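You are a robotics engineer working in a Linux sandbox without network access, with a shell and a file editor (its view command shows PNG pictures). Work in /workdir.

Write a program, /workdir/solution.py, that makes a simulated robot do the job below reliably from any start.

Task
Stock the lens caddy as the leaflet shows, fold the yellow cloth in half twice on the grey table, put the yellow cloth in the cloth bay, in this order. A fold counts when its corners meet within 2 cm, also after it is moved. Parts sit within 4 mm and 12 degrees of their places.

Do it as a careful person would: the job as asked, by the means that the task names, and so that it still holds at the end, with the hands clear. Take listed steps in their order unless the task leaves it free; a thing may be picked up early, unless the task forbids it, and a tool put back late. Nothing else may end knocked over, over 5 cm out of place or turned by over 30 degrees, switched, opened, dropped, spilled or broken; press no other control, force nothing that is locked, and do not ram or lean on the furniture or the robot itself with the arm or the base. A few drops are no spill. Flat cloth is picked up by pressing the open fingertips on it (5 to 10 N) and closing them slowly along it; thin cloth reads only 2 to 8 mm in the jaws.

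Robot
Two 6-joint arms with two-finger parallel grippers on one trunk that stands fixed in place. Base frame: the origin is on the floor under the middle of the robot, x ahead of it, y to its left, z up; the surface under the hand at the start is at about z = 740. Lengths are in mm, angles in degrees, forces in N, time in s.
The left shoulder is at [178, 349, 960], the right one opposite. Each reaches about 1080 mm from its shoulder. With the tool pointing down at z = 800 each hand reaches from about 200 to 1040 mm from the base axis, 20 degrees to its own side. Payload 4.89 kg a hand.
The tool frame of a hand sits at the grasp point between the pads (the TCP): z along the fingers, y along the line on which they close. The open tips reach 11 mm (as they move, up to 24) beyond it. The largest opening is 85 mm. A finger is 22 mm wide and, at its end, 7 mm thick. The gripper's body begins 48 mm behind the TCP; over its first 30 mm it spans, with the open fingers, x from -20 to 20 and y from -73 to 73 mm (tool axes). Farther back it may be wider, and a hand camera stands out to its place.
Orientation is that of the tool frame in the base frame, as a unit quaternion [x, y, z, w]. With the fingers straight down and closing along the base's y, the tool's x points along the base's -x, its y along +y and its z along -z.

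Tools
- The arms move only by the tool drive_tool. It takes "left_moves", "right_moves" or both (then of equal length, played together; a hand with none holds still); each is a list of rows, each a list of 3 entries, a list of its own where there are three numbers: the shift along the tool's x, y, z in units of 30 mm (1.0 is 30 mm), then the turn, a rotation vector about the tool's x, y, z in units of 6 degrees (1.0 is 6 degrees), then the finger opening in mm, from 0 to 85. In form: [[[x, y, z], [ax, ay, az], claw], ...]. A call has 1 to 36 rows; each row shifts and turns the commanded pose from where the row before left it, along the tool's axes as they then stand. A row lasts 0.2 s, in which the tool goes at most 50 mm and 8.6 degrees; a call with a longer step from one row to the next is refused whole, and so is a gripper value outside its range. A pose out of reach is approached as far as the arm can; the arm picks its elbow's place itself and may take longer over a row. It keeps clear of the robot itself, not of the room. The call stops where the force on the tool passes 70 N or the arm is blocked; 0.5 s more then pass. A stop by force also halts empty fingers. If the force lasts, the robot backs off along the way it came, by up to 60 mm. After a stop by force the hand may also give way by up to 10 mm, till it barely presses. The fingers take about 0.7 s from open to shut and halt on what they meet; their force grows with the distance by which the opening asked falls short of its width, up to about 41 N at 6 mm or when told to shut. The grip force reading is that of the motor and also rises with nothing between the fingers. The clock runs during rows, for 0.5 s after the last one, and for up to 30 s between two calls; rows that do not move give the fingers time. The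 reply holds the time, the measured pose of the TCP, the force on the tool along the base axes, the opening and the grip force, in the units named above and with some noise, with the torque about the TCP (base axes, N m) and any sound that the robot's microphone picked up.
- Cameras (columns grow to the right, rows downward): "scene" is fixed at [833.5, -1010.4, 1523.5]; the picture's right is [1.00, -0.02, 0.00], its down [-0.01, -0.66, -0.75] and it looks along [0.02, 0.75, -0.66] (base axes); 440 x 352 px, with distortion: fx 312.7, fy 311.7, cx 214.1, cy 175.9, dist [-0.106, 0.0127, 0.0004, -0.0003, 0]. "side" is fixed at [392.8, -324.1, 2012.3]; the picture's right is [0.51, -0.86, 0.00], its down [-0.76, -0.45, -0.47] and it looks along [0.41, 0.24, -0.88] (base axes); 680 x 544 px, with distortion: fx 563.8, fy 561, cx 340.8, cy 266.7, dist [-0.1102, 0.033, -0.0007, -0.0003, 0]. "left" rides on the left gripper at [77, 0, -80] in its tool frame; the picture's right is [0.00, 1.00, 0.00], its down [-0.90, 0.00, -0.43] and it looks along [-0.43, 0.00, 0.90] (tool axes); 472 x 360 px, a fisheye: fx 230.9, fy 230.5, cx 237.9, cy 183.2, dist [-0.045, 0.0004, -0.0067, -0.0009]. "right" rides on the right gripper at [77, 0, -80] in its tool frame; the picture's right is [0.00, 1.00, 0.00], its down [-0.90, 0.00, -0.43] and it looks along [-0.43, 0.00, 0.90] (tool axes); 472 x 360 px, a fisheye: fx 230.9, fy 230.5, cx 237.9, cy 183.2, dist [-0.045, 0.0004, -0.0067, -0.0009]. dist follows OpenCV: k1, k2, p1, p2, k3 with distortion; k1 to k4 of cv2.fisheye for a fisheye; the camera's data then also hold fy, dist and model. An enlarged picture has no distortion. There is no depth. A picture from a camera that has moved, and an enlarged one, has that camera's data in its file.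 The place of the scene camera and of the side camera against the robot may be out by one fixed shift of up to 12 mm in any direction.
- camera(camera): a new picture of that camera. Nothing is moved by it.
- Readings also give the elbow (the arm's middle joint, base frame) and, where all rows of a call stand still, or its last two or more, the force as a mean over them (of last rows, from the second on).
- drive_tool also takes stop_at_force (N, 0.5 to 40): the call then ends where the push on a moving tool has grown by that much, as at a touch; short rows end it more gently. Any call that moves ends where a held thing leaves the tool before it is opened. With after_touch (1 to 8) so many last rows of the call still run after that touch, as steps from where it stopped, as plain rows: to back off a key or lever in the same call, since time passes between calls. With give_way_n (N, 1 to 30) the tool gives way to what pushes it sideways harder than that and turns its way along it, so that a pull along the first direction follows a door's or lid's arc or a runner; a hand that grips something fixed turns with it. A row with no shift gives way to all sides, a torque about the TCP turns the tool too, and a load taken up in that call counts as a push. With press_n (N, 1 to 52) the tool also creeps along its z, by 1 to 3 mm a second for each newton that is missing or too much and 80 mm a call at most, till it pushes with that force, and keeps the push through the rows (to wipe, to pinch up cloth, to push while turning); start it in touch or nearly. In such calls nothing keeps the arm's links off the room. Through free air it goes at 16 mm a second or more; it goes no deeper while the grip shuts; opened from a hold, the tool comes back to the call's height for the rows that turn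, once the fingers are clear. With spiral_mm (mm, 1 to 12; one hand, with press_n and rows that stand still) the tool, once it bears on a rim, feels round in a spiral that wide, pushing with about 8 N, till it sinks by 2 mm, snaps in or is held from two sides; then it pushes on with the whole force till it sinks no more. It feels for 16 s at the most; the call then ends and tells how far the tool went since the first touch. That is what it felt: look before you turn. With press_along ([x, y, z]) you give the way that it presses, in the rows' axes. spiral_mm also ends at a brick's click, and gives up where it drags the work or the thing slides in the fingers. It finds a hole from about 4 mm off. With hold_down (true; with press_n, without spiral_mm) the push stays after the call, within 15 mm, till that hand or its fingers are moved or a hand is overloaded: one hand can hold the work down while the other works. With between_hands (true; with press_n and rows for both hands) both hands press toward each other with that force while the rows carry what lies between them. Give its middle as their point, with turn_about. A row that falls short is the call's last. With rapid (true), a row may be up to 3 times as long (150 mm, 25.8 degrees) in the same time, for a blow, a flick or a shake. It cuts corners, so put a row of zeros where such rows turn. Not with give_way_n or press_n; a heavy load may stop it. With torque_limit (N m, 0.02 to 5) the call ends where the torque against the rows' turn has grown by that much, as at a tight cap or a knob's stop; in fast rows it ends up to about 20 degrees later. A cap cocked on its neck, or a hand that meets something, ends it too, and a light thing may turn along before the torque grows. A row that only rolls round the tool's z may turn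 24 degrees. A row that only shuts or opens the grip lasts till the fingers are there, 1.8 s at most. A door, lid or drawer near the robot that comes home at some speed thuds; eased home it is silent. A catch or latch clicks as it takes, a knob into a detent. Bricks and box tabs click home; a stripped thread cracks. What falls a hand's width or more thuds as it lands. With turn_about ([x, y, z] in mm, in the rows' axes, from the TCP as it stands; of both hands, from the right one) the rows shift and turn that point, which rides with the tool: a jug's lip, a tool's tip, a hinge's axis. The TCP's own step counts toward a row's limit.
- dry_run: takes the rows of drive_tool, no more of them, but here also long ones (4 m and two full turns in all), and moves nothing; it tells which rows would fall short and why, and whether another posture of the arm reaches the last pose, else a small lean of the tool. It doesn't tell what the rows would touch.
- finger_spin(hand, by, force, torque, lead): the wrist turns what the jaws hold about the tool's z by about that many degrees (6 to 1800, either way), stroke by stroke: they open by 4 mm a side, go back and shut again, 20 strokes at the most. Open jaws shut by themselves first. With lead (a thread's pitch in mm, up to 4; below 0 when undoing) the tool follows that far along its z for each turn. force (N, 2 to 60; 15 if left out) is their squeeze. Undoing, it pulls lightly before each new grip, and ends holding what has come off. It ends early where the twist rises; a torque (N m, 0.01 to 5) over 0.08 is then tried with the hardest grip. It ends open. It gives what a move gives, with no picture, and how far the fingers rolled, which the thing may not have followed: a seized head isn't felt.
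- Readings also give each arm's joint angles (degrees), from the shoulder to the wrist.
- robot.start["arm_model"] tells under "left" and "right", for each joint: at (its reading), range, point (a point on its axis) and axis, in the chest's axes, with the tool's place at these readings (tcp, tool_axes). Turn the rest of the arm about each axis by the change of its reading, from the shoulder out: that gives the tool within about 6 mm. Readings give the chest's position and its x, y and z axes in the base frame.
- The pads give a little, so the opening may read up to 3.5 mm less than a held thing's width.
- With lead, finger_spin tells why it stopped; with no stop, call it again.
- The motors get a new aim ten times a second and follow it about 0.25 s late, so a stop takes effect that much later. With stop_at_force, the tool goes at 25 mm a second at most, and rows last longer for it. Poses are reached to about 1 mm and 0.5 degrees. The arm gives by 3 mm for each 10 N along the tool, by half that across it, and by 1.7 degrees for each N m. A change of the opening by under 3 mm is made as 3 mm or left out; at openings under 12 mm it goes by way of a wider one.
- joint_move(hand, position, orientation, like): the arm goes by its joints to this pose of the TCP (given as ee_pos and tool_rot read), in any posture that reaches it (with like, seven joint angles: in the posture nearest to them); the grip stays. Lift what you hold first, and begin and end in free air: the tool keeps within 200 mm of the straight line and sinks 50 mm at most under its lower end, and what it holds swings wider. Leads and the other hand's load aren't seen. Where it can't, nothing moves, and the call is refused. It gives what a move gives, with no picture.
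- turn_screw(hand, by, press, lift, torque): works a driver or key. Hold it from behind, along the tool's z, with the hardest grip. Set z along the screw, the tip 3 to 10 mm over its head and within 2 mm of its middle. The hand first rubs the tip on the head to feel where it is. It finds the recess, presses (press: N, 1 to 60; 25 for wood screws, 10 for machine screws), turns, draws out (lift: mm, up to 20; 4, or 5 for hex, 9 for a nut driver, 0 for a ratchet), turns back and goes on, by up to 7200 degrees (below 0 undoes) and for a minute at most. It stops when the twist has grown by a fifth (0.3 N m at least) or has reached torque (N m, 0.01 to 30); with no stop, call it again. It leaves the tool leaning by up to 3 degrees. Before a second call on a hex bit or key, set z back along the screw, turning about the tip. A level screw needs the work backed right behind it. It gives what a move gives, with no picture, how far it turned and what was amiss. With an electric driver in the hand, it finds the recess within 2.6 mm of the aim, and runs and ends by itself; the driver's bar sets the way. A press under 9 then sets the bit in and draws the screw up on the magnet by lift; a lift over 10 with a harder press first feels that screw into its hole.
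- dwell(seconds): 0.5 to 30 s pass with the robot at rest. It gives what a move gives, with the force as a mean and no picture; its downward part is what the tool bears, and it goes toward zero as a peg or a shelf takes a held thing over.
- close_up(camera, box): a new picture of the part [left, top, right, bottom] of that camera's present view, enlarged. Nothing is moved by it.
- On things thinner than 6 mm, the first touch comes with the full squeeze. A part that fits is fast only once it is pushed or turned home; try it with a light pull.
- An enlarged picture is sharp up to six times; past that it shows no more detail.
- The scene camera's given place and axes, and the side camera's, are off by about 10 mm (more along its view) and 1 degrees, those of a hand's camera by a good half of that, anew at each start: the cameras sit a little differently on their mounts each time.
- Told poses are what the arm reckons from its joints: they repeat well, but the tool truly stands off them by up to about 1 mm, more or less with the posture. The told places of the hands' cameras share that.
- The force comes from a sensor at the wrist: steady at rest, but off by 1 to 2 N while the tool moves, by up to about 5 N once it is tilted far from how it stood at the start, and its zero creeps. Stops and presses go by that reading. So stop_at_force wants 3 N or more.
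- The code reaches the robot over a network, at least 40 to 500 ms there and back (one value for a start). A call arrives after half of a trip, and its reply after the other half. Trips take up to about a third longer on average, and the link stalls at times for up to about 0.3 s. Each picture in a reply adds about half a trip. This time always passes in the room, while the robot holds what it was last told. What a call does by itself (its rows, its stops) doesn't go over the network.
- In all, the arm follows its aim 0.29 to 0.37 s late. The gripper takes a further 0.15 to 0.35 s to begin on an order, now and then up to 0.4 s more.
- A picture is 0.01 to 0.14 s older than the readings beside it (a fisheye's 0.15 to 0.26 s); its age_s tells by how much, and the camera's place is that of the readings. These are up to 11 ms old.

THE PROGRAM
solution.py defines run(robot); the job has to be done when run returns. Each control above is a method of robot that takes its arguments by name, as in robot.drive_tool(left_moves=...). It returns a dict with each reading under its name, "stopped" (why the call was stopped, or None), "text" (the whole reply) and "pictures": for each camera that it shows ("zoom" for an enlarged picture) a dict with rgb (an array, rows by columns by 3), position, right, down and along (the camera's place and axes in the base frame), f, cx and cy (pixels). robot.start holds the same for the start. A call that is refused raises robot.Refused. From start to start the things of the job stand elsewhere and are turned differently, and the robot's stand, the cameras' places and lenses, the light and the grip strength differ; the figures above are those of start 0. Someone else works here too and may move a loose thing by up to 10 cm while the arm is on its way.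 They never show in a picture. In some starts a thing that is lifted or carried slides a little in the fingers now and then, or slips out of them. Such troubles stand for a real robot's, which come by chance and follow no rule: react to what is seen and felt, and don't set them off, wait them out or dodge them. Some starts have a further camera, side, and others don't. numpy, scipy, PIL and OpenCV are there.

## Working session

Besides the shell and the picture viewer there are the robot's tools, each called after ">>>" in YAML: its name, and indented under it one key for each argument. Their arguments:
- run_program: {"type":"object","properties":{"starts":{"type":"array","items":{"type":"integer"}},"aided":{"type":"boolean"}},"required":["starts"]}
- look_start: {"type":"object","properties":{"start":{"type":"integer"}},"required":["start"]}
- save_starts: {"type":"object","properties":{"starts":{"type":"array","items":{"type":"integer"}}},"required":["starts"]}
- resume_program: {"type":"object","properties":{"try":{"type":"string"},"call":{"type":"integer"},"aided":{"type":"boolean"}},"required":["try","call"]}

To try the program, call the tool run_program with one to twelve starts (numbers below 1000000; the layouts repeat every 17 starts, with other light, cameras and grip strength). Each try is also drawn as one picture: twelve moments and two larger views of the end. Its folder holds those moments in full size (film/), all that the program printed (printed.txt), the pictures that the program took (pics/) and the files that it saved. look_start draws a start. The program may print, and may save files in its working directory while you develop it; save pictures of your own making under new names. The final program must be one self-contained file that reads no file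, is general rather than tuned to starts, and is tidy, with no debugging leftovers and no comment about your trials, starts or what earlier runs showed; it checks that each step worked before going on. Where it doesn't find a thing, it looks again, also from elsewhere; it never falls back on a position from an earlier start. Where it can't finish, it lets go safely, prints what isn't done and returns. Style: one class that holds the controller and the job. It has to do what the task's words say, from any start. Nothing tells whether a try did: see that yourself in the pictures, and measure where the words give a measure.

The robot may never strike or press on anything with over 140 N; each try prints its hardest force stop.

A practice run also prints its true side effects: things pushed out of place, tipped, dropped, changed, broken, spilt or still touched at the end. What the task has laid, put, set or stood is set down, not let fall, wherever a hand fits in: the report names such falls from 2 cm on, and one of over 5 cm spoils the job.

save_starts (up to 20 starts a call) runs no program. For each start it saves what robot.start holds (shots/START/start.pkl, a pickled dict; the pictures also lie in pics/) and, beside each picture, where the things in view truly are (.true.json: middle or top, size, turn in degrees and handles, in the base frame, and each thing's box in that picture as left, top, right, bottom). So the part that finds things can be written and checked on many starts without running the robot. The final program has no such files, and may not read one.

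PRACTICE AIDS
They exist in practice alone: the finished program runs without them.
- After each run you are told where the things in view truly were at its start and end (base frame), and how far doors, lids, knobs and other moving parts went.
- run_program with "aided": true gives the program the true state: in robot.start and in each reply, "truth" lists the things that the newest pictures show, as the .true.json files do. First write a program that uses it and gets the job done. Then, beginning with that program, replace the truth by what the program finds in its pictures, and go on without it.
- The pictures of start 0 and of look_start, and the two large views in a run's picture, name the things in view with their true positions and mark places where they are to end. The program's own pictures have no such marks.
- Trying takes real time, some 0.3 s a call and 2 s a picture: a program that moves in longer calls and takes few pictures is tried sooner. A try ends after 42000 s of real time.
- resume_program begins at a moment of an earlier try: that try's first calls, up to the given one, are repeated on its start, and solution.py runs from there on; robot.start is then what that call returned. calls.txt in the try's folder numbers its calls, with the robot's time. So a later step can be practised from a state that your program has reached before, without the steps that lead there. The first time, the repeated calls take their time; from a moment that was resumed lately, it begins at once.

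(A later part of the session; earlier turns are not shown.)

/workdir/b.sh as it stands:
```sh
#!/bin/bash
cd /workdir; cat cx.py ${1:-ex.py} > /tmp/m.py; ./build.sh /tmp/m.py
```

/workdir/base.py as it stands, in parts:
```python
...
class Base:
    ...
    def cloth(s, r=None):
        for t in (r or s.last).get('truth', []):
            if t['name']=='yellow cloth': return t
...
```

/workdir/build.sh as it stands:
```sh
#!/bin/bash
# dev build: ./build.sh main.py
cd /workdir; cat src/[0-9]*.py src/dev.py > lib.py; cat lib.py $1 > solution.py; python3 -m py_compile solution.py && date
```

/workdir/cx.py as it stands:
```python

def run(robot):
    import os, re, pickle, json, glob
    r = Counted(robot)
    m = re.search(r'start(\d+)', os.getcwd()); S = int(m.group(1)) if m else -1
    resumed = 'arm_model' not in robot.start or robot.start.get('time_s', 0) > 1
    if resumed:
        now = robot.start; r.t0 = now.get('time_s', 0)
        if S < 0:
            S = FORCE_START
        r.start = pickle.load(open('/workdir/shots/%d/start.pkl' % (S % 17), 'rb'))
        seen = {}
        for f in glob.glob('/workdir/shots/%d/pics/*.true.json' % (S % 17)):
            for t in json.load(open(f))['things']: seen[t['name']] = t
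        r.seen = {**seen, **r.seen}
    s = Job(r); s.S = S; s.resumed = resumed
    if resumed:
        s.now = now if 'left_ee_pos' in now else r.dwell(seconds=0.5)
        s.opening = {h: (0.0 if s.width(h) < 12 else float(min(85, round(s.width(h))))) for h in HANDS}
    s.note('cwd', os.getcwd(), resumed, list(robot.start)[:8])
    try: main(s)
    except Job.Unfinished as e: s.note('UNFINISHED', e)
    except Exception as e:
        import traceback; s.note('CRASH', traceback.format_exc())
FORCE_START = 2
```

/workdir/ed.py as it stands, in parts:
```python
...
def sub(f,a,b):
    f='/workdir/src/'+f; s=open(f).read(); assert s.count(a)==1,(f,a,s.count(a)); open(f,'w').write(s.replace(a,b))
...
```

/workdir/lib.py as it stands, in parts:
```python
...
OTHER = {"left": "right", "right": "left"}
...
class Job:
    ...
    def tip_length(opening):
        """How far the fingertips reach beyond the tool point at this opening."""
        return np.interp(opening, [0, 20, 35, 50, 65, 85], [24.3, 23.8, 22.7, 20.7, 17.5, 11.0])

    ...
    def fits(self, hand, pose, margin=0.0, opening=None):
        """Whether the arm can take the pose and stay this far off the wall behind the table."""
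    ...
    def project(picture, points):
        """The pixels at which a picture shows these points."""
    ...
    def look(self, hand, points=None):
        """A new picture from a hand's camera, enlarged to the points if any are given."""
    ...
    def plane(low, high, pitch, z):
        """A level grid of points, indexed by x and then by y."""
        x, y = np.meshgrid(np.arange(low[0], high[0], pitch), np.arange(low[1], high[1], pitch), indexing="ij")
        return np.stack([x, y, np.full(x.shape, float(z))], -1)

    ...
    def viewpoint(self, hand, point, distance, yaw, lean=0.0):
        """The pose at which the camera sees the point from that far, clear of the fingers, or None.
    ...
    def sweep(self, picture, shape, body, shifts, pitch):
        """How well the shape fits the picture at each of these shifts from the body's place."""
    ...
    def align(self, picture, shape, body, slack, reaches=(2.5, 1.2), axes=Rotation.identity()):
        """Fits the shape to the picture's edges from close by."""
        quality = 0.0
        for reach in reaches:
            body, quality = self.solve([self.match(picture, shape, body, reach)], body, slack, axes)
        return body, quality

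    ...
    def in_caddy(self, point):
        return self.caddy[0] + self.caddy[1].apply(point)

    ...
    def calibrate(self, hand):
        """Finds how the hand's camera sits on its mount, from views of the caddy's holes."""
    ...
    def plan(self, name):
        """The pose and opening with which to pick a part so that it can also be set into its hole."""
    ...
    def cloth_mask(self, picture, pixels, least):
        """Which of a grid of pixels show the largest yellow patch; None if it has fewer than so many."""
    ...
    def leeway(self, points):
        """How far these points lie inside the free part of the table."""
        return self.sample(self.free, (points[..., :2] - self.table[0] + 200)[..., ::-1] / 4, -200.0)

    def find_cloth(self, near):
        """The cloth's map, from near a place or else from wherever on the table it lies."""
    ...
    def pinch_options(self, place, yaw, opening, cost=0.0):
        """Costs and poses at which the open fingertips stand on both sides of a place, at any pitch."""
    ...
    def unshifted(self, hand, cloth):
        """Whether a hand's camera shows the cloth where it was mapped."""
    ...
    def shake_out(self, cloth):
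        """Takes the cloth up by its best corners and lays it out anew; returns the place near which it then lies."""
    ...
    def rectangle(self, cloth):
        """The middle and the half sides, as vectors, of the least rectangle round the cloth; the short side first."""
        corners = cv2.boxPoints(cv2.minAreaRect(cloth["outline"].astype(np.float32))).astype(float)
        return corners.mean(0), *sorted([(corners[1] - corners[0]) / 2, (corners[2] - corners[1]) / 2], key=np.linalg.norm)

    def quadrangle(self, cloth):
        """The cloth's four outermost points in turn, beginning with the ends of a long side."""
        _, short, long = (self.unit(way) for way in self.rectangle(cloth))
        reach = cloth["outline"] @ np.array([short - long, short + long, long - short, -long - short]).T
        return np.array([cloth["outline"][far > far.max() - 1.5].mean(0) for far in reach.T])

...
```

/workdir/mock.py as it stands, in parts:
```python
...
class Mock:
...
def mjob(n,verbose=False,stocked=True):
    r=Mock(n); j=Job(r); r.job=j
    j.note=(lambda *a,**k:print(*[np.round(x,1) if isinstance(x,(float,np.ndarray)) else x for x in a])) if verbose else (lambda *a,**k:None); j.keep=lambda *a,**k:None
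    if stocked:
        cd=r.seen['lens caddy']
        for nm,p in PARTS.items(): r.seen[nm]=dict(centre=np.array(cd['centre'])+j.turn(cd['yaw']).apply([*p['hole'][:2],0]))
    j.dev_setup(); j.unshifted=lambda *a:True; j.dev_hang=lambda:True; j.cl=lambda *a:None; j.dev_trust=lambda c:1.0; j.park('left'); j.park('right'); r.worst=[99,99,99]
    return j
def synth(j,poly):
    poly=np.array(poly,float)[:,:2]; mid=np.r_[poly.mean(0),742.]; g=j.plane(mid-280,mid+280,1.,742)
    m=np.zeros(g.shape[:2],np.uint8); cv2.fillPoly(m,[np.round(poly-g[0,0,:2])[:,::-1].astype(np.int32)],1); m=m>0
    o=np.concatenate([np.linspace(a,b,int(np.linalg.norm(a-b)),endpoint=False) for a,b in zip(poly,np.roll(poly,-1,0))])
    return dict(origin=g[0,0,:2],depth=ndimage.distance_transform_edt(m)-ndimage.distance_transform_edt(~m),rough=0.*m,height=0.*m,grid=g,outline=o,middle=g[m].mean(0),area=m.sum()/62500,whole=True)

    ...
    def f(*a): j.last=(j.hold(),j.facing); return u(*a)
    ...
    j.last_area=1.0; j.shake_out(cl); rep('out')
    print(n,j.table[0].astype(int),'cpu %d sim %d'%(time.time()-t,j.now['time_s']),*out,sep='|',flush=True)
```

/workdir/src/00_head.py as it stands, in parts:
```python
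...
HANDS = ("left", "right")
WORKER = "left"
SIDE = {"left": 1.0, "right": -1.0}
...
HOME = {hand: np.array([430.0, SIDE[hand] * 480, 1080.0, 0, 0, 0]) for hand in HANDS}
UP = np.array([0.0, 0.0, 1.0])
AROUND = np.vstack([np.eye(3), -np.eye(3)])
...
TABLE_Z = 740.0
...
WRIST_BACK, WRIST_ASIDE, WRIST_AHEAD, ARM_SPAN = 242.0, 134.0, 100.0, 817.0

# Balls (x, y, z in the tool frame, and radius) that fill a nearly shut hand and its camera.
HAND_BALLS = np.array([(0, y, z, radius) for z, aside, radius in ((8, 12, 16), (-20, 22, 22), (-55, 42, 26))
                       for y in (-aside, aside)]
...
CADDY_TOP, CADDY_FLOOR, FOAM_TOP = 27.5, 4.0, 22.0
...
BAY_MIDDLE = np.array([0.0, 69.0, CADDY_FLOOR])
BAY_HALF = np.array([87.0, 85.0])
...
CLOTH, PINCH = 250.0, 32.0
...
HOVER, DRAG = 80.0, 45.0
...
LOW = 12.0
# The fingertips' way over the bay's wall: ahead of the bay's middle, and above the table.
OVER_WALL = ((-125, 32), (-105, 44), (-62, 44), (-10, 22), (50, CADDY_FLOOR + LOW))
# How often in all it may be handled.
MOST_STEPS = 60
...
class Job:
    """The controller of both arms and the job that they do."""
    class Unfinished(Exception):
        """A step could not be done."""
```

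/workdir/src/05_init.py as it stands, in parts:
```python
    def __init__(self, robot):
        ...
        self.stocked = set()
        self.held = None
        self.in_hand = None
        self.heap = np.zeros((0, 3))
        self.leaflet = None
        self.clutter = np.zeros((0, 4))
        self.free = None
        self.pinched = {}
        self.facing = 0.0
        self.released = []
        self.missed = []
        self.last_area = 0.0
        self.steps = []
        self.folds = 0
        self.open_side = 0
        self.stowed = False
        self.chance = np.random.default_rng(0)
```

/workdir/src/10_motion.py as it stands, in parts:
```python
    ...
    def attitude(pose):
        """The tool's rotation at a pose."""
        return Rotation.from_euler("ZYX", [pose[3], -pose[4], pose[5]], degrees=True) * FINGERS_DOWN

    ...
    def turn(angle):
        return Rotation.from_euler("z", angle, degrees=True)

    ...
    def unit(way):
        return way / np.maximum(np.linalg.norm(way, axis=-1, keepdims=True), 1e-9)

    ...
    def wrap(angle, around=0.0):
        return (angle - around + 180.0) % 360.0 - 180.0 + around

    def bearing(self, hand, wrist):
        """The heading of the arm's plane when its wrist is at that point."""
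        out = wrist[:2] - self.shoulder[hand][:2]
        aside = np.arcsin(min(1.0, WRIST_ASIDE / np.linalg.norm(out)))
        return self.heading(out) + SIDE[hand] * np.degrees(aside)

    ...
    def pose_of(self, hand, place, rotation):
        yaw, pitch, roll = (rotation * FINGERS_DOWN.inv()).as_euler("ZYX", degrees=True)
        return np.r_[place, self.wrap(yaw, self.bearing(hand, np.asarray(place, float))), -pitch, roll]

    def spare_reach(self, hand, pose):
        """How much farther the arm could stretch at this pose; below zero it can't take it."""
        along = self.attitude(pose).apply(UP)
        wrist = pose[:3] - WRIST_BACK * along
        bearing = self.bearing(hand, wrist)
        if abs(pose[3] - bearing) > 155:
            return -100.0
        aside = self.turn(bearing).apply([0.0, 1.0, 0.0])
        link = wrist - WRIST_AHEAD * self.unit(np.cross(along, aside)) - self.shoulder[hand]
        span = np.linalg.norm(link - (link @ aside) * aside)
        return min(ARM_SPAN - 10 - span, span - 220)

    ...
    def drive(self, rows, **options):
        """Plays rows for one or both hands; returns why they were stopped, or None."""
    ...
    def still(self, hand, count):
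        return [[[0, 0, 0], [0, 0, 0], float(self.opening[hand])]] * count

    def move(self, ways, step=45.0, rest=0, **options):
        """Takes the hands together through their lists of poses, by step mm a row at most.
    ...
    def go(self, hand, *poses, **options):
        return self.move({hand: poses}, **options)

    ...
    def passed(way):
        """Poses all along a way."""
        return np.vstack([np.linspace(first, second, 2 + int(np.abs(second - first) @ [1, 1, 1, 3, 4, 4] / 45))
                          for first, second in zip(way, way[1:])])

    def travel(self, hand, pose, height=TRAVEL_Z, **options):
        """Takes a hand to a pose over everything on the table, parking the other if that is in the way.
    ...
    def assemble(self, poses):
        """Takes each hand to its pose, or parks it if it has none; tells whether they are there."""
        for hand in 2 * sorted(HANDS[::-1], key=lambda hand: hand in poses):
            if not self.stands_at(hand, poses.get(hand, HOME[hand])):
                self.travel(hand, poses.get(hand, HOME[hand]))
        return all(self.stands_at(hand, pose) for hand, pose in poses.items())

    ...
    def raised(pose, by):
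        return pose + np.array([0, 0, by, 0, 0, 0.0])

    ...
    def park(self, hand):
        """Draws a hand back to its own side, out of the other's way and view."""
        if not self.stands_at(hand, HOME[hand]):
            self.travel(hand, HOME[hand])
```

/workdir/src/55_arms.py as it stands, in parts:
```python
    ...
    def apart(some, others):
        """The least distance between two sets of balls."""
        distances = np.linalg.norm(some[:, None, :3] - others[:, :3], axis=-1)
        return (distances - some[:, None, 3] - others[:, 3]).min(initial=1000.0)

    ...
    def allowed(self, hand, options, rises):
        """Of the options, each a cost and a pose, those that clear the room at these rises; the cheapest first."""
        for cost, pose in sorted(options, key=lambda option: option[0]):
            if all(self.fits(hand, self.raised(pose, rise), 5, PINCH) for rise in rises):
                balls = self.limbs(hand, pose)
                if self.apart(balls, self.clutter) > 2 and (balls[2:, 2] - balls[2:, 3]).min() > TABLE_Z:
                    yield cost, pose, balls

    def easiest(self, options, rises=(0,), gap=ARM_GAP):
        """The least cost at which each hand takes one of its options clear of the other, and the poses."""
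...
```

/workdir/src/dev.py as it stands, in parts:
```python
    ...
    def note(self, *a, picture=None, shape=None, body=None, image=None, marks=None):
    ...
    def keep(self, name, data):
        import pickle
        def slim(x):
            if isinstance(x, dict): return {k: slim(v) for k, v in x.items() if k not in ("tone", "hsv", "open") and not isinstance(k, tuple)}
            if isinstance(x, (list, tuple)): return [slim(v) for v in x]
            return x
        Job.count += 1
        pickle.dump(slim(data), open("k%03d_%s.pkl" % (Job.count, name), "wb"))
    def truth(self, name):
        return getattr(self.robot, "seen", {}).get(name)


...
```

```bash
cd /workdir
python3 - <<'EOF'
from ed import *
sub('10_motion.py','''        return min(ARM_SPAN - 10 - span, span - 220)''','''        return min(ARM_SPAN - 10 - span, span - 195, np.max(link[::2] - TRUNK_CORNER))''')
sub('00_head.py','''
# Balls (x, y, z''','''# The wrist's first joint has to stay ahead of or above this point, as x and z from the shoulder's axis.
TRUNK_CORNER = np.array([205.0, -100.0])

# Balls (x, y, z''')
sub('55_arms.py','''                if self.apart(balls, self.clutter) > 2 and (balls[2:, 2] - balls[2:, 3]).min() > TABLE_Z:''',
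'''                over = balls[2:][balls[2:, 0] + balls[2:, 3] > self.table[0][0]]
                if self.apart(balls, self.clutter) > 2 and (over[:, 2] - over[:, 3] > TABLE_Z).all():''')
sub('00_head.py','''# The fingertips' way over the bay's wall: ahead of the bay's middle, and above the table.
OVER_WALL = ((-125, 32), (-105, 44), (-62, 44), (-10, 22), (50, CADDY_FLOOR + LOW))
''','''# How far the cloth is made to stand out over the table's edge, and how far from its corners it is clamped.
TAB, INSET = 18.0, 14.0
# The opening with which the fingertips slide it.
STRADDLE = 80.0
# The hands' way in a fold, as distance from the table's edge, height, and swing from their lean in the clamp:
# till the cloth hangs before the table, till its end has been drawn in, and back over the fold.
FOLD_HANG = ((0, 40, 0), (20, 160, -25), (-25, 270, -35))
FOLD_DRAW = ((-30, 125, -35), (60, 115, -35), (200, 115, -30))
# From there on the distance counts from where the corners meet.
FOLD_BACK = ((110, 115, -25), (55, 85, -12), (22, 50, 0))
FOLD_DOWN = ((8, 28, 0), (2, 10, 0))
# The hand's way over the bay's wall: distance from the bay's middle, height and swing.
OVER_WALL = ((120, 150, -30), (110, 110, -30), (50, 70, -20), (-10, 45, -10), (-35, CADDY_FLOOR + 10, 0))
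''')
sub('05_init.py','''        self.facing = 0.0
''','''        self.clamped = {}
        self.facing = 0.0
        self.station = None
''')
EOF
cat > src/72_edge.py <<'EOF'
    # ---------------------------------------- taking the cloth at the table's edge

    def find_edge(self):
        """Measures where exactly the table's front edge runs."""
        points = np.linspace(-220, 220, 80)[:, None] * AROUND[1]
        outline = points, np.tile(AROUND[1], (len(points), 1)), {}
        shifts = np.arange(-16.0, 17.0)[:, None] * AROUND[0]
        self.park("left")
        self.opening["right"] = 85.0
        for lane in (-150, -300, 0):
            place = np.array([self.table[0][0], lane, TABLE_Z])
            pose = self.viewpoint("right", place + [90, 0, 0], 280, 0)
            if pose is not None and not self.travel("right", pose, rest=3):
                picture = self.look("right")
                scores = self.sweep(picture, lambda *_: outline, (place, Rotation.identity()), shifts, 1.0)
                body = place + shifts[scores.argmax()], Rotation.identity()
                body, quality = self.align(picture, lambda *_: outline, body, [2, 0, 0, 0, 0, 0])
                self.note("edge", body[0], self.table[0], quality, scores.max(), picture=picture, shape=lambda *_: outline, body=body)
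                if quality > 0.5:
                    self.table[0][0] = body[0][0]
                    return
        raise self.Unfinished("the table's edge was not made out")

    def slide(self, cloth, place, along, moves):
        """Presses one hand's open fingertips on the cloth, on both sides of a place, and slides it.

        moves are the places to which that one goes, each with the angle by which the cloth has then been turned.
        Tells whether the hand got there.
        """
        plans = []
        for hand, twist in product(HANDS, (90, -90)):
            yaw = self.wrap(self.heading(along) + twist, self.bearing(hand, place))
            for options in zip(*(self.pinch_options(to, yaw + angle, STRADDLE) for to, angle in [(place, 0), *moves])):
                cost = options[0][0] + 3 * (hand == "left") + abs(yaw + moves[-1][1] / 2 - self.bearing(hand, place)) / 60
                plans.append((cost, hand, [pose for _, pose in options]))
        for cost, hand, way in sorted(plans, key=lambda plan: plan[0]):
            if all(any(self.allowed(hand, [(cost, pose)], (0, HOVER))) for pose in self.passed(way)):
                break
        else:
            return False
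        self.note("slide", hand, cost, *way)
        self.opening[hand] = STRADDLE
        if (not self.assemble({hand: self.raised(way[0], HOVER)})
                or self.go(hand, self.raised(way[0], 45), step=25.0, rest=2) or not self.unshifted(hand, cloth)):
            return False
        self.go(hand, self.raised(way[0], 20), step=15.0)
        self.go(hand, self.raised(way[0], 2), step=5.0, stop_at_force=3)
        self.drive({hand: self.still(hand, 4)}, press_n=self.dev_press)
        self.cl("pressed")
        sunk = self.pose(hand)[2] - way[0][2]
        stopped = self.go(hand, *(self.raised(pose, sunk) for pose in way[1:]), step=self.dev_speed, rest=2, press_n=self.dev_press)
        self.cl("slid")
        self.note("slid", self.pose(hand) - way[-1], self.now[hand + "_force"])
        self.go(hand, self.raised(self.pose(hand), 8), step=2.5)
        self.go(hand, self.raised(self.pose(hand), HOVER), step=25.0)
        return not stopped

    def offer(self, cloth, corners, lanes):
        """Slides the cloth till its side between two corners stands out over the table's edge.

        lanes rates the values of y at which that side's middle might come to lie. Returns the place near which it lies.
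        """
        middle, place = corners.mean(0), cloth["middle"]
        inward = self.unit(corners[0] - corners[1])[::-1] * [1, -1]
        inward *= np.sign(inward @ (place[:2] - middle))
        angle = -self.heading(inward)
        outline = np.c_[cloth["outline"][::12] - place[:2], np.zeros(len(cloth["outline"][::12]))]
        turned = self.turn(angle).apply(outline)
        back = self.turn(angle).apply(np.r_[place[:2] - middle, 0])
        ends = {lane: np.array([self.table[0][0] - TAB, lane, TABLE_Z]) + back for lane in lanes}
        end = min(ends, key=lambda lane: lanes[lane] + abs(ends[lane][1] - place[1]) / 12
                  + 2 * max(0, 20 - self.leeway(np.maximum(ends[lane] + turned, self.table[0][0] * AROUND[0] + [40, -9999, 0])).min()))
        moves = [(ends[end], angle)]
        if abs(angle) > 15:
            swept = np.vstack([self.turn(part).apply(outline) for part in np.linspace(0, angle, 8)])
            spots = self.plane(self.table[0], self.table[1], 10.0, TABLE_Z).reshape(-1, 3)
            costs = (np.linalg.norm(spots - place, axis=1) + np.linalg.norm(spots - ends[end], axis=1)) / 12
            spots, costs = spots[costs < costs.min() + 40], costs[costs < costs.min() + 40]
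            spot = spots[np.argmin(costs + 2 * np.maximum(0, 8 - self.leeway(spots[:, None] + swept).min(1)))]
            moves = [(spot, 0), (spot, angle), *moves]
        _, short, long = self.rectangle(cloth)
        along = long if np.linalg.norm(long) > 1.4 * np.linalg.norm(short) else corners[0] - corners[1]
        return ends[end] if self.slide(cloth, place, along, moves) else place

    def face_pose(self, hand, flat, place, heading=0.0, swing=0.0, tilt=0.0, opening=0.0):
        """The pose that has the lower fingertip at a place.

        flat is the tool's rotation as it clamps a cloth that lies straight ahead. From there it is tilted
        about the line on which it closes, swung further over, and turned to a heading.
        """
        across = flat.inv().apply(AROUND[1])
        tip = np.array([0, -np.sign(flat.apply(AROUND[1])[0]) * opening / 2, self.tip_length(opening)])
        tip += 11 * abs(across[2]) * self.unit(UP - across[2] * across)
        rotation = Rotation.from_euler("ZY", [heading, -swing], degrees=True) * flat * Rotation.from_euler("y", tilt, degrees=True)
        return self.pose_of(hand, place - rotation.apply(tip), rotation)

    def clamp_options(self, hand, y, sides, leans):
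        """Costs and poses at which a hand clamps the cloth at the table's edge, with its camera on one of these sides."""
        options, place = [], np.array([self.table[0][0] - 3, y, TABLE_Z + 10])
        for side, lean, tilt in product(sides, leans, range(-30, 31, 10)):
            flat = Rotation.from_euler("YX", [-lean, tilt], degrees=True) * self.attitude([0, 0, 0, -90 * side, 0, 0])
            if self.fits(hand, self.face_pose(hand, flat, place - [35, 0, 45], opening=85.0)):
                options.append((abs(lean - leans[0]) + abs(tilt) / 3 + tilt ** 2 / 100, self.face_pose(hand, flat, place)))
        return options

    def face_stance(self, flats, middle, heading, swing, span, give=24):
        """The cost and the poses of holding the clamped cloth in this way; the hands may give by some degrees."""
        options = {}
        for hand, flat in flats.items():
            place = middle + self.turn(heading).apply([0, SIDE[hand] * span / 2, 0])
            options[hand] = [(abs(more) / 3 + abs(tilt), self.face_pose(hand, flat, place, heading, swing + more, tilt))
                             for more, tilt in product(range(-give, give + 1, 6), repeat=2)]
        return self.easiest(options)

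    def carry(self, *stations, **options):
        """Takes the clamped cloth through stations of middle, heading and swing; tells whether it got there."""
        ways, span = [], self.station[5]
        for station in (np.r_[(*station, span)] for station in stations):
            count = 1 + int(max(abs(station[3] - self.station[3]) / 25, np.linalg.norm(station[:3] - self.station[:3]) / 170))
            ways += [self.face_stance(self.clamped, at[:3], *at[3:])[1] for at in np.linspace(self.station, station, count + 1)[1:]]
            self.station = station
        if None in ways:
            self.note("NO FACE STANCE", stations)
            return False
        return not self.move({hand: [way[hand] for way in ways] for hand in self.clamped}, **options)

    def work_jaws(self, places, heading, openings):
        """Takes the clamping jaws through these openings while their lower fingertips stay at their places."""
        ways = {}
        for hand, flat in self.clamped.items():
            rotation, lower = self.attitude(self.pose(hand)), -np.sign(flat.apply(AROUND[1])[0])
            tips = np.array([[0, lower * opening / 2, self.tip_length(opening)] for opening in [self.opening[hand], *openings]])
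            ways[hand] = [[(-step / 30).tolist(), [0, 0, 0], float(opening)] for step, opening in zip(np.diff(tips, axis=0), openings)]
            self.opening[hand] = float(openings[-1])
        return self.drive(ways)

    def clamp(self, cloth, flats, lanes, thickness):
        """Shuts the jaws across the cloth where it stands out over the table's edge, each hand at its y.

        The lower finger comes up from below. Tells whether that went as planned.
        """
        def at(ahead, up):
            return {hand: self.face_pose(hand, flat, np.array([self.table[0][0] + ahead, lanes[hand], TABLE_Z + up]), opening=85.0)
                    for hand, flat in flats.items()}

        def way(*steps):
            return {hand: [at(*step)[hand] for step in steps] for hand in flats}

        deep = min(36.0, *(85 * abs(flat.apply(AROUND[1])[2]) - 12 - thickness for flat in flats.values()))
        self.opening.update({hand: 85.0 for hand in flats})
        if (not self.assemble(at(-35, 70)) or self.move(way((-35, 10)), step=25.0, rest=2)
                or not all(self.unshifted(hand, cloth) for hand in flats)):
            return False
        if (self.move(way((-35, -deep), (-12, -deep)), step=12.0) or self.move(way((-3, -deep)), step=4.0, rest=1, stop_at_force=6)
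                or self.dev_peek("under") or self.move(way((-3, 2 + thickness)), step=5.0, rest=1, stop_at_force=6)):
            self.move(way((-35, -deep), (-35, 70)), step=15.0)
            return False
        self.dev_peek("risen")
        self.clamped = flats
        self.station = np.r_[self.table[0][0] - 3, np.mean(list(lanes.values())), TABLE_Z + 2 + thickness, 0, 0, np.ptp(list(lanes.values()))]
        stopped = self.work_jaws(None, 0, np.r_[np.arange(77, 20, -8), 15, 9, 3, 0, 0, 0])
        self.dev_peek("shut")
        self.note("clamped", *[x for hand in flats for x in (hand, self.width(hand), self.now[hand + "_grip_force"], self.now[hand + "_force"])])
        return not stopped

    def unclamp(self, back):
        """Opens the clamping jaws and draws the lower fingers from under the cloth, this far back and then up."""
        self.work_jaws(None, 0, [0, 8, 14, 20, 20, 20])
        self.dev_peek("opened")
        hands, self.clamped = list(self.clamped), {}
        way = self.turn(self.station[3]).apply([-back, 0, 0])
        self.move({hand: [self.pose(hand) + np.r_[way + (36 - back) * UP, 0, 0, 0]] for hand in hands}, step=4.0)
        self.dev_peek("drawn")
        self.move({hand: [self.raised(self.pose(hand), HOVER)] for hand in hands}, step=20.0)

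EOF
cp src/75_fold.py /tmp/75_old.py
cat > src/75_fold.py <<'EOF'
    # ------------------------------------------------- folding it and stowing it

    def plan_fold(self, lane, width):
        """The cost of folding a cloth of this width at this y, and the rotation in which each hand clamps it."""
        span = width - 2 * INSET
        cost, poses = self.easiest({hand: self.clamp_options(hand, lane + SIDE[hand] * span / 2, [SIDE[hand]], self.dev_leans)
                                    for hand in HANDS})
        if poses is None:
            return cost, None
        flats = {hand: self.attitude(pose) for hand, pose in poses.items()}
        ahead, up, swing = FOLD_DRAW[-1]
        return cost + self.face_stance(flats, np.array([self.table[0][0] + ahead, lane, TABLE_Z + up]), 0, swing, span)[0] / 2, flats

    def folding_lanes(self, width):
        return {lane: self.plan_fold(lane, width)[0] for lane in range(-300, 41, 20)}

    def free_corners(self, guesses):
        """The corners of the cloth's part that lies on the table, each from its hand's camera and near its guess; or None."""
        corners = []
        for hand, guess in zip(HANDS, guesses):
            local = self.plane((-60, -90), (60, 45), 1.0, 0) * [1, SIDE[hand], 1]
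            grid = np.r_[guess, TABLE_Z + 2] + local
            picture = self.look(hand, grid[::20, ::20])
            mask = self.cloth_mask(picture, self.project(picture, grid), 300)
            self.keep("free", dict(p=picture, guess=guess, t=self.truth("yellow cloth")))
            if mask is None:
                return None
            reach = np.where(mask, local @ [-1, SIDE[hand], 0], -np.inf)
            corners.append(grid[reach >= reach.max() - 2, :2].mean(0))
            self.note("free", picture=picture, marks=np.r_[corners[-1], TABLE_Z + 2])
        self.dev_free(corners)
        return np.array(corners)

    def fold(self, cloth, corners):
        """Folds the cloth, whose near corners stand out over the table's edge, in half.

        It is lifted by them, its other half is drawn in over the edge, and they are laid back on that half's corners.
        Returns the place near which it then lies.
        """
        edge, lane, width = self.table[0][0], corners[:, 1].mean(), np.ptp(corners[:, 1])
        cost, flats = self.plan_fold(lane, width)
        self.note("fold", cost, corners - [edge, 0], *[self.pose_of(hand, np.array([edge, lane, 0]), flat) for hand, flat in (flats or {}).items()])
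        lanes = {hand: lane + SIDE[hand] * (width / 2 - INSET) for hand in HANDS}
        if flats is None or not self.clamp(cloth, flats, lanes, 1 + 3 * self.folds):
            return cloth["middle"]

        def stations(way, origin, heading=0.0, rise=0.0):
            return [(np.r_[origin, TABLE_Z + up + rise] + self.turn(heading).apply([ahead, 0, 0]), heading, swing)
                    for ahead, up, swing in way]

        tabs = edge - 3 - corners[:, 0]
        folded = (self.carry(*stations(FOLD_HANG, [edge, lane]), step=20.0, rest=5) and not self.dev_peek("hang")
                  and self.carry(*stations(FOLD_DRAW, [edge, lane]), step=18.0, rest=3))
        free = corners + [45, 0]
        for way, step in ((FOLD_BACK, 12.0), (FOLD_DOWN, 5.0)):
            self.dev_peek("look")
            free = self.free_corners(free) if folded else None
            folded = free is not None
            if folded:
                places = free + np.c_[tabs, [0, 0]]
                heading = self.heading(places[0] - places[1]) - 90
                folded = self.carry(*stations(way, places.mean(0), heading, 3 * self.folds), step=step, rest=3)
        self.dev_peek("placed")
        self.folds = (self.folds + 1) * folded
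        self.unclamp(32)
        return self.station[:3] + [50, 0, 0]

    def misfit(self, cloth, sides):
        """By how many mm the folded cloth's outline misses a rectangle with these sides."""
        _, short, long = self.rectangle(cloth)
        seen = 2 * np.linalg.norm([short, long], axis=1)
        gaps = (seen.prod() - cloth["area"] * CLOTH ** 2) / seen.sum()
        self.note("misfit", seen, gaps, cloth["area"])
        return max(np.abs(seen - sides).max(), 2 * gaps)

    def plan_stow(self, lane, aside):
        """The cost, the hand's rotation in the clamp and the stations of stowing the cloth, held this far aside of its middle."""
        best = np.inf, None, None
        options = self.clamp_options(WORKER, lane + aside, (1, -1), (30, 35))
        for cost, pose, _ in islice(self.allowed(WORKER, options, (0,)), 12):
            flats = {WORKER: self.attitude(pose)}
            for way in self.caddy[1].apply(AROUND[[0, 1, 3]]):
                heading = self.wrap(self.heading(way), -30)
                middle = self.in_caddy(BAY_MIDDLE * [1, 1, 0]) + aside * np.cross(UP, way)
                stations = [(middle + ahead * way + up * UP, heading, swing) for ahead, up, swing in OVER_WALL]
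                total = cost + 3 * self.face_stance(flats, *stations[-1], 0)[0]
                if total < best[0]:
                    total += self.face_stance(flats, *stations[1], 0)[0]
                    best = min(best, (total, flats, stations), key=lambda plan: plan[0])
        return best

    def stow(self, cloth, corners):
        """Takes the folded cloth by its open side, which stands out over the table's edge, and lays it into the bay.

        Returns the place near which it then lies.
        """
        lane, aside = corners[:, 1].mean(), self.dev_aside * self.open_side
        cost, flats, stations = self.plan_stow(lane, aside)
        self.note("stow", cost, corners - [self.table[0][0], 0], flats and self.pose_of(WORKER, np.r_[corners[0], 0], flats[WORKER]), stations and stations[-1])
        if flats is None or not self.clamp(cloth, flats, {WORKER: lane + aside}, 9):
            return cloth["middle"]
        here = self.station[:3]
        lift = [(here + [0, 0, 30], 0, 0), (here + [50, 0, 190], 0, -30)]
        if (self.carry(*lift, step=15.0, rest=3) and not self.dev_peek("hang")
                and self.carry((stations[0][0] + 50 * UP, *stations[0][1:]), stations[0], step=20.0, rest=3)):
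            self.dev_peek("wall")
            self.carry(*stations[1:], step=10.0, rest=2)
        self.dev_peek("placed")
        self.unclamp(14)
        return self.station[:3] + self.turn(self.station[3]).apply([45, 0, 0])

    def in_bay(self, cloth):
        """Whether the cloth lies on the bay's floor, within its walls."""
        outline = np.c_[cloth["outline"], np.full(len(cloth["outline"]), TABLE_Z)]
        local = self.caddy[1].inv().apply(outline - self.caddy[0]) - BAY_MIDDLE
        self.note("in bay", (np.abs(local[:, :2]) - BAY_HALF).max(0), np.percentile(cloth["height"][cloth["depth"] > 3], [10, 50, 90, 99]))
        return (np.abs(local[:, :2]) < BAY_HALF + 2).all()

EOF
python3 - <<'EOF'
import re
s=open('/workdir/src/dev.py').read()
s+='''Job.dev_press, Job.dev_speed, Job.dev_leans, Job.dev_aside, Job.dev_shots = 4, 8.0, (40, 35, 30), 15.0, ()
def _peek(s, tag):
    if tag in s.dev_shots or 'all' in s.dev_shots:
        for h in HANDS:
            if np.abs(s.pose(h) - HOME[h]).max() > 50:
                p = s.look(h); s.note(tag + '_' + h, image=p['rgb']); mid = s.tips(h)
        s.shot(tag, mid + [40, 0, 0], 380, ('scene',))
    s.cl(tag); s.pairs(tag)
Job.dev_peek = _peek
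'''
open('/workdir/src/dev.py','w').write(s)
EOF
cat > mock2.py <<'EOF'
from mock import *
for n in map(int,sys.argv[2:]):
    j=mjob(n,sys.argv[1]=='v',sys.argv[1]!='u'); j.robot.loud=sys.argv[1]=='l'; t=time.time(); out=[]; j.dev_peek=lambda *a:None
    e=j.table[0][0]
    def rep(tag): out.append('%s w%s'%(tag,np.array(j.robot.worst).astype(int))); j.robot.worst=[99,99,99]
    def ft(f): return [j.pose_of(h,np.array([e,0,0]),r)[3:].round().astype(int).tolist() for h,r in f.items()]
    j.free_corners=lambda g:np.array([[e+28,g[0][1]],[e+28,g[1][1]]])
    rect=lambda x0,x1,y,w:np.array([[x0,y+w/2],[x0,y-w/2],[x1,y-w/2],[x1,y+w/2]])
    q=rect(e+25,e+275,-260,250); y=j.offer(synth(j,q),q[:2],j.folding_lanes(250))[1]; rep('offer %d'%y)
    q=rect(e-18,e+232,y,250); c,f=j.plan_fold(y,250); j.fold(synth(j,q),q[:2]); rep('fold%d c%d %s'%(j.folds,c,ft(f)))
    q=rect(e+28,e+153,y,250); y=j.offer(synth(j,q),q[[0,3]],j.folding_lanes(125))[1]; rep('offer %d'%y)
    q=rect(e-18,e+232,y,125); c,f=j.plan_fold(y,125); j.fold(synth(j,q),q[:2]); rep('fold%d c%d %s'%(j.folds,c,ft(f)))
    j.open_side=1
    q=rect(e+28,e+153,y,125); y=j.offer(synth(j,q),q[:2],{y:0})[1]; rep('offer %d'%y)
    q=rect(e-18,e+107,y,125); c,f,st=j.plan_stow(y,15); j.stow(synth(j,q),q[:2]); rep('stow c%d %s h%d'%(min(c,999),f and ft(f),st[0][1] if st else 999))
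    print(n,j.table[0].astype(int),'cpu %d sim %d'%(time.time()-t,j.now['time_s']),*out,sep='|',flush=True)
EOF
./b.sh e17.py; (timeout 550 python3 mock2.py q 7 9 0 15 > /tmp/m1.txt 2>&1 &) ; timeout 550 python3 mock2.py q 8 4 12 3; cat /tmp/m1.txt
```

```text
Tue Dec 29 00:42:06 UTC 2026
8|[ 457 -640]|cpu 5 sim 202|offer -160 w[99 99 99]|fold1 c4 [[-90, 0, 40], [84, -8, -40]] w[57 99 -2]|offer -140 w[58 89 12]|fold2 c13 [[-96, 8, 40], [96, 8, -35]] w[43 99  2]|offer -140 w[50 99 23]|stow c10 [[95, 9, -30]] h-112 w[99  2 77]
4|[ 407 -690]|cpu 5 sim 205|offer -60 w[99 99 99]|fold1 c0 [[-90, 0, 40], [90, 0, -40]] w[99 71  1]|offer -60 w[99 99 14]|fold2 c8 [[-96, 8, 40], [96, 8, -40]] w[43 99 -1]|offer -60 w[51 99 32]|stow c10 [[-95, 9, 30]] h91 w[99  2 48]
12|[ 557 -790]|cpu 5 sim 201|offer -260 w[99 99 99]|fold1 c0 [[-90, 0, 40], [90, 0, -40]] w[99 99 31]|offer -260 w[99 99 51]|fold2 c8 [[-96, 8, 40], [96, 8, -40]] w[43 99 27]|offer -260 w[51 99 55]|stow c20 [[-95, 9, 30]] h34 w[99 -3  1]
3|[ 557 -640]|cpu 5 sim 206|offer -260 w[99 99 99]|fold1 c0 [[-90, 0, 40], [90, 0, -40]] w[99 99 31]|offer -260 w[99 86 51]|fold2 c8 [[-96, 8, 40], [96, 8, -40]] w[43 99 27]|offer -260 w[51 99 54]|stow c12 [[-95, 9, 30]] h-4 w[99  3 10]
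7|[ 407 -790]|cpu 5 sim 203|offer -140 w[99 99 99]|fold1 c15 [[-96, 8, 40], [77, -15, -42]] w[53 65  3]|offer -60 w[51 60 20]|fold2 c8 [[-96, 8, 40], [96, 8, -40]] w[43 54 -1]|offer -60 w[51 42 32]|stow c10 [[95, 9, -30]] h-92 w[99  2 75]
9|[ 457 -790]|cpu 5 sim 202|offer -220 w[99 97 99]|fold1 c20 [[-96, 8, 40], [78, -16, -37]] w[50 60  2]|offer -180 w[47 89 20]|fold2 c15 [[-102, 16, 37], [90, 0, -40]] w[43 68 -3]|offer -180 w[49 73 11]|stow c10 [[-95, 9, 30]] h98 w[99  2 22]
0|[ 607 -640]|cpu 5 sim 208|offer -260 w[99 99 99]|fold1 c0 [[-90, 0, 40], [90, 0, -40]] w[99 99  0]|offer -260 w[99 86 99]|fold2 c9 [[-96, 8, 40], [96, 8, -40]] w[43 99 10]|offer -260 w[51 99 99]|stow c10 [[-95, 9, 30]] h74 w[99  2  1]
```

```bash
cd /workdir; cat > e18.py <<'EOF'
def sides(s, cloth):
    q = s.quadrangle(cloth)
    return [np.array([q[k - 1], q[k]]) for k in range(4)]
def near_side(s, cloth):
    c = min(sides(s, cloth), key=lambda c: c[:, 0].mean())
    return c[np.argsort(-c[:, 1])]
def good(s, cloth):
    c = near_side(s, cloth); q = s.tq()
    d = [np.linalg.norm(q[:, :2] - p, axis=1).min() for p in c]
    s.note('near side', c, np.array(d), np.linalg.norm(c[0] - c[1]), cloth['area'])
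    return cloth['area'] > 0.7 and max(d) < 7 and abs(np.linalg.norm(c[0] - c[1]) - 250) < 9
def setup(s):
    s.dev_setup(); true = s.table[0][0]
    for h in ('left', 'right'): s.park(OTHER[h]); s.calibrate(h)
    s.table[0][0] += 5; s.find_edge(); s.note('EDGE ERR', s.table[0][0] - true)
def look(s, near, tag):
    cloth = s.find_cloth(near); s.pairs(tag); return cloth
def main(s):
    global TAB
    TAB = {8: 18., 25: 14., 42: 22., 59: 27.}.get(s.S, 18.)
    Job.dev_shots = ('all',); Job.dev_splay = 0.1
    setup(s)
    near = np.array(s.truth('yellow cloth')['centre'])
    for _ in range(4):
        cloth = look(s, near, 'spread')
        if good(s, cloth): break
        near = s.shake_out(cloth)
    else: return
    s.save()
    near = s.offer(cloth, near_side(s, cloth), s.folding_lanes(250)); s.shot('offered', near, 380, ('scene',))
    cloth = look(s, near, 'offered'); s.save()
    near = s.fold(cloth, near_side(s, cloth))
    cloth = look(s, near, 'FOLD1'); s.misfit(cloth, [125, 250]); s.save()
    if s.folds != 1 or cloth['area'] > 0.65: return
    c = max(sides(s, cloth), key=lambda c: -abs(c[0, 1] - c[1, 1]) + 0.01 * c[0, 1]); s.open_side = -1 if c[:, 1].mean() > cloth['middle'][1] else 1
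    near = s.offer(cloth, c, s.folding_lanes(125)); s.shot('offered', near, 380, ('scene',))
    cloth = look(s, near, 'offered'); s.save()
    near = s.fold(cloth, near_side(s, cloth))
    cloth = look(s, near, 'FOLD2'); s.misfit(cloth, [125, 125]); s.save()
    c = near_side(s, cloth)
    near = s.offer(cloth, c, {c[:, 1].mean(): 0})
    cloth = look(s, near, 'offered'); s.save()
    near = s.stow(cloth, near_side(s, cloth))
    cloth = look(s, near, 'STOWED'); s.in_bay(cloth)
EOF
./b.sh e18.py
```

```text
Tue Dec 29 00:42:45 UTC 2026
```

>>> run_program:
  starts: [8,25,42,59]
  aided: true

```text
start 8: the program ran to its end; ended at 432 s after 257 calls; force stops 0; side effects: none; picture: runs/045_start8/film.png
truly, at the start (base frame, mm): lens caddy middle [745.0, 207.0, 754.0], turned -112.0 degrees; spare lens middle [653.0, 470.0, 761.0], turned 121.0 degrees; air blower middle [486.0, 166.0, 789.0], turned -125.0 degrees; wipes tin middle [543.0, 401.0, 768.0], turned 8.0 degrees; lens fluid bottle middle [775.0, 454.0, 780.0], turned 23.0 degrees; swab tube middle [502.0, 342.0, 778.0], turned 29.0 degrees; lens brush middle [866.0, 416.0, 778.0], turned -115.0 degrees; inspection torch middle [492.0, 289.0, 777.0], turned 46.0 degrees; yellow cloth middle [603.0, -133.0, 758.0], its own corners [[613.0, -10.0, 742.0], [615.0, -103.0, 741.0], [648.0, -240.0, 741.0], [520.0, -163.0, 741.0]], 25% lying open; grey table top [699.0, -55.0, 740.0], turned -90.0 degrees; cloth bay top [809.0, 181.0, 744.0], turned -112.0 degrees; leaflet middle [843.0, -425.0, 873.0], turned -90.0 degrees
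truly, at the end (base frame, mm): lens caddy middle [745.0, 207.0, 754.0], turned -112.0 degrees; spare lens middle [653.0, 470.0, 761.0], turned 121.0 degrees; air blower middle [486.0, 166.0, 789.0], turned -125.0 degrees; wipes tin middle [543.0, 401.0, 768.0], turned 8.0 degrees; lens fluid bottle middle [775.0, 454.0, 780.0], turned 23.0 degrees; swab tube middle [502.0, 342.0, 778.0], turned 29.0 degrees; lens brush middle [866.0, 416.0, 778.0], turned -115.0 degrees; inspection torch middle [492.0, 289.0, 777.0], turned 46.0 degrees; yellow cloth middle [767.0, 118.0, 752.0], its own corners [[816.0, 194.0, 751.0], [773.0, 253.0, 747.0], [658.0, 53.0, 742.0], [665.0, 52.0, 741.0]], 46% lying open; grey table top [699.0, -55.0, 740.0], turned -90.0 degrees; cloth bay top [809.0, 181.0, 744.0], turned -112.0 degrees

start 25: the program ran to its end; ended at 299 s after 169 calls; force stops 0; side effects: none; picture: runs/045_start25/film.png
truly, at the start (base frame, mm): lens caddy middle [745.0, 207.0, 754.0], turned -112.0 degrees; spare lens middle [653.0, 470.0, 761.0], turned 120.0 degrees; air blower middle [487.0, 166.0, 789.0], turned -125.0 degrees; wipes tin middle [543.0, 401.0, 768.0], turned 8.0 degrees; lens fluid bottle middle [776.0, 454.0, 780.0], turned 22.0 degrees; swab tube middle [502.0, 342.0, 778.0], turned 29.0 degrees; lens brush middle [866.0, 415.0, 778.0], turned -115.0 degrees; inspection torch middle [492.0, 289.0, 777.0], turned 46.0 degrees; yellow cloth middle [603.0, -133.0, 758.0], its own corners [[613.0, -10.0, 742.0], [615.0, -103.0, 741.0], [648.0, -240.0, 741.0], [520.0, -163.0, 741.0]], 25% lying open; grey table top [699.0, -55.0, 740.0], turned -90.0 degrees; cloth bay top [809.0, 180.0, 744.0], turned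 -112.0 degrees; leaflet middle [843.0, -425.0, 873.0], turned -90.0 degrees
truly, at the end (base frame, mm): lens caddy middle [745.0, 207.0, 754.0], turned -112.0 degrees; spare lens middle [653.0, 470.0, 761.0], turned 120.0 degrees; air blower middle [487.0, 166.0, 789.0], turned -125.0 degrees; wipes tin middle [543.0, 401.0, 768.0], turned 8.0 degrees; lens fluid bottle middle [776.0, 454.0, 780.0], turned 22.0 degrees; swab tube middle [502.0, 342.0, 778.0], turned 29.0 degrees; lens brush middle [866.0, 415.0, 778.0], turned -115.0 degrees; inspection torch middle [492.0, 289.0, 777.0], turned 46.0 degrees; yellow cloth middle [539.0, -41.0, 742.0], its own corners [[454.0, 74.0, 741.0], [469.0, 71.0, 746.0], [497.0, -173.0, 742.0], [497.0, -168.0, 741.0]], 51% lying open; grey table top [699.0, -55.0, 740.0], turned -90.0 degrees; cloth bay top [809.0, 180.0, 744.0], turned -112.0 degrees

start 42: the program ran to its end; ended at 291 s after 129 calls; force stops 0; side effects: none; picture: runs/045_start42/film.png
truly, at the start (base frame, mm): lens caddy middle [745.0, 207.0, 754.0], turned -112.0 degrees; spare lens middle [653.0, 470.0, 761.0], turned 120.0 degrees; air blower middle [487.0, 166.0, 789.0], turned -125.0 degrees; wipes tin middle [543.0, 401.0, 768.0], turned 8.0 degrees; lens fluid bottle middle [776.0, 454.0, 780.0], turned 22.0 degrees; swab tube middle [502.0, 342.0, 778.0], turned 29.0 degrees; lens brush middle [866.0, 415.0, 778.0], turned -115.0 degrees; inspection torch middle [492.0, 289.0, 777.0], turned 46.0 degrees; yellow cloth middle [603.0, -133.0, 758.0], its own corners [[613.0, -10.0, 742.0], [615.0, -103.0, 741.0], [648.0, -240.0, 741.0], [520.0, -163.0, 741.0]], 25% lying open; grey table top [699.0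, -55.0, 740.0], turned -90.0 degrees; cloth bay top [809.0, 180.0, 744.0], turned -112.0 degrees
truly, at the end (base frame, mm): lens caddy middle [745.0, 207.0, 754.0], turned -112.0 degrees; spare lens middle [653.0, 470.0, 761.0], turned 120.0 degrees; air blower middle [487.0, 166.0, 789.0], turned -125.0 degrees; wipes tin middle [543.0, 401.0, 768.0], turned 8.0 degrees; lens fluid bottle middle [776.0, 454.0, 780.0], turned 22.0 degrees; swab tube middle [502.0, 342.0, 778.0], turned 29.0 degrees; lens brush middle [866.0, 415.0, 778.0], turned -115.0 degrees; inspection torch middle [492.0, 289.0, 777.0], turned 46.0 degrees; yellow cloth middle [557.0, -38.0, 741.0], its own corners [[677.0, 91.0, 753.0], [431.0, 84.0, 735.0], [431.0, -164.0, 737.0], [683.0, -153.0, 742.0]], 97% lying open; grey table top [699.0, -55.0, 740.0], turned -90.0 degrees; cloth bay top [809.0, 180.0, 744.0], turned -112.0 degrees

start 59: the program ran to its end; ended at 280 s after 133 calls; force stops 0; side effects: none; picture: runs/045_start59/film.png
truly, at the start (base frame, mm): lens caddy middle [745.0, 207.0, 754.0], turned -112.0 degrees; spare lens middle [653.0, 470.0, 761.0], turned 120.0 degrees; air blower middle [487.0, 166.0, 789.0], turned -125.0 degrees; wipes tin middle [543.0, 401.0, 768.0], turned 8.0 degrees; lens fluid bottle middle [776.0, 454.0, 780.0], turned 22.0 degrees; swab tube middle [502.0, 342.0, 778.0], turned 29.0 degrees; lens brush middle [866.0, 415.0, 778.0], turned -115.0 degrees; inspection torch middle [492.0, 289.0, 777.0], turned 46.0 degrees; yellow cloth middle [603.0, -133.0, 758.0], its own corners [[613.0, -10.0, 742.0], [615.0, -103.0, 741.0], [648.0, -240.0, 741.0], [520.0, -163.0, 741.0]], 25% lying open; grey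 table top [699.0, -55.0, 740.0], turned -90.0 degrees; cloth bay top [809.0, 180.0, 744.0], turned -112.0 degrees
truly, at the end (base frame, mm): lens caddy middle [745.0, 207.0, 754.0], turned -112.0 degrees; spare lens middle [653.0, 470.0, 761.0], turned 120.0 degrees; air blower middle [487.0, 166.0, 789.0], turned -125.0 degrees; wipes tin middle [543.0, 401.0, 768.0], turned 8.0 degrees; lens fluid bottle middle [776.0, 454.0, 780.0], turned 22.0 degrees; swab tube middle [502.0, 342.0, 778.0], turned 29.0 degrees; lens brush middle [866.0, 415.0, 778.0], turned -115.0 degrees; inspection torch middle [492.0, 289.0, 777.0], turned 46.0 degrees; yellow cloth middle [617.0, -8.0, 743.0], its own corners [[721.0, 118.0, 770.0], [510.0, 78.0, 741.0], [498.0, -144.0, 742.0], [745.0, -116.0, 742.0]], 91% lying open; grey table top [699.0, -55.0, 740.0], turned -90.0 degrees; cloth bay top [809.0, 180.0, 744.0], turned -112.0 degrees; leaflet middle [843.0, -425.0, 873.0], turned -90.0 degrees
```

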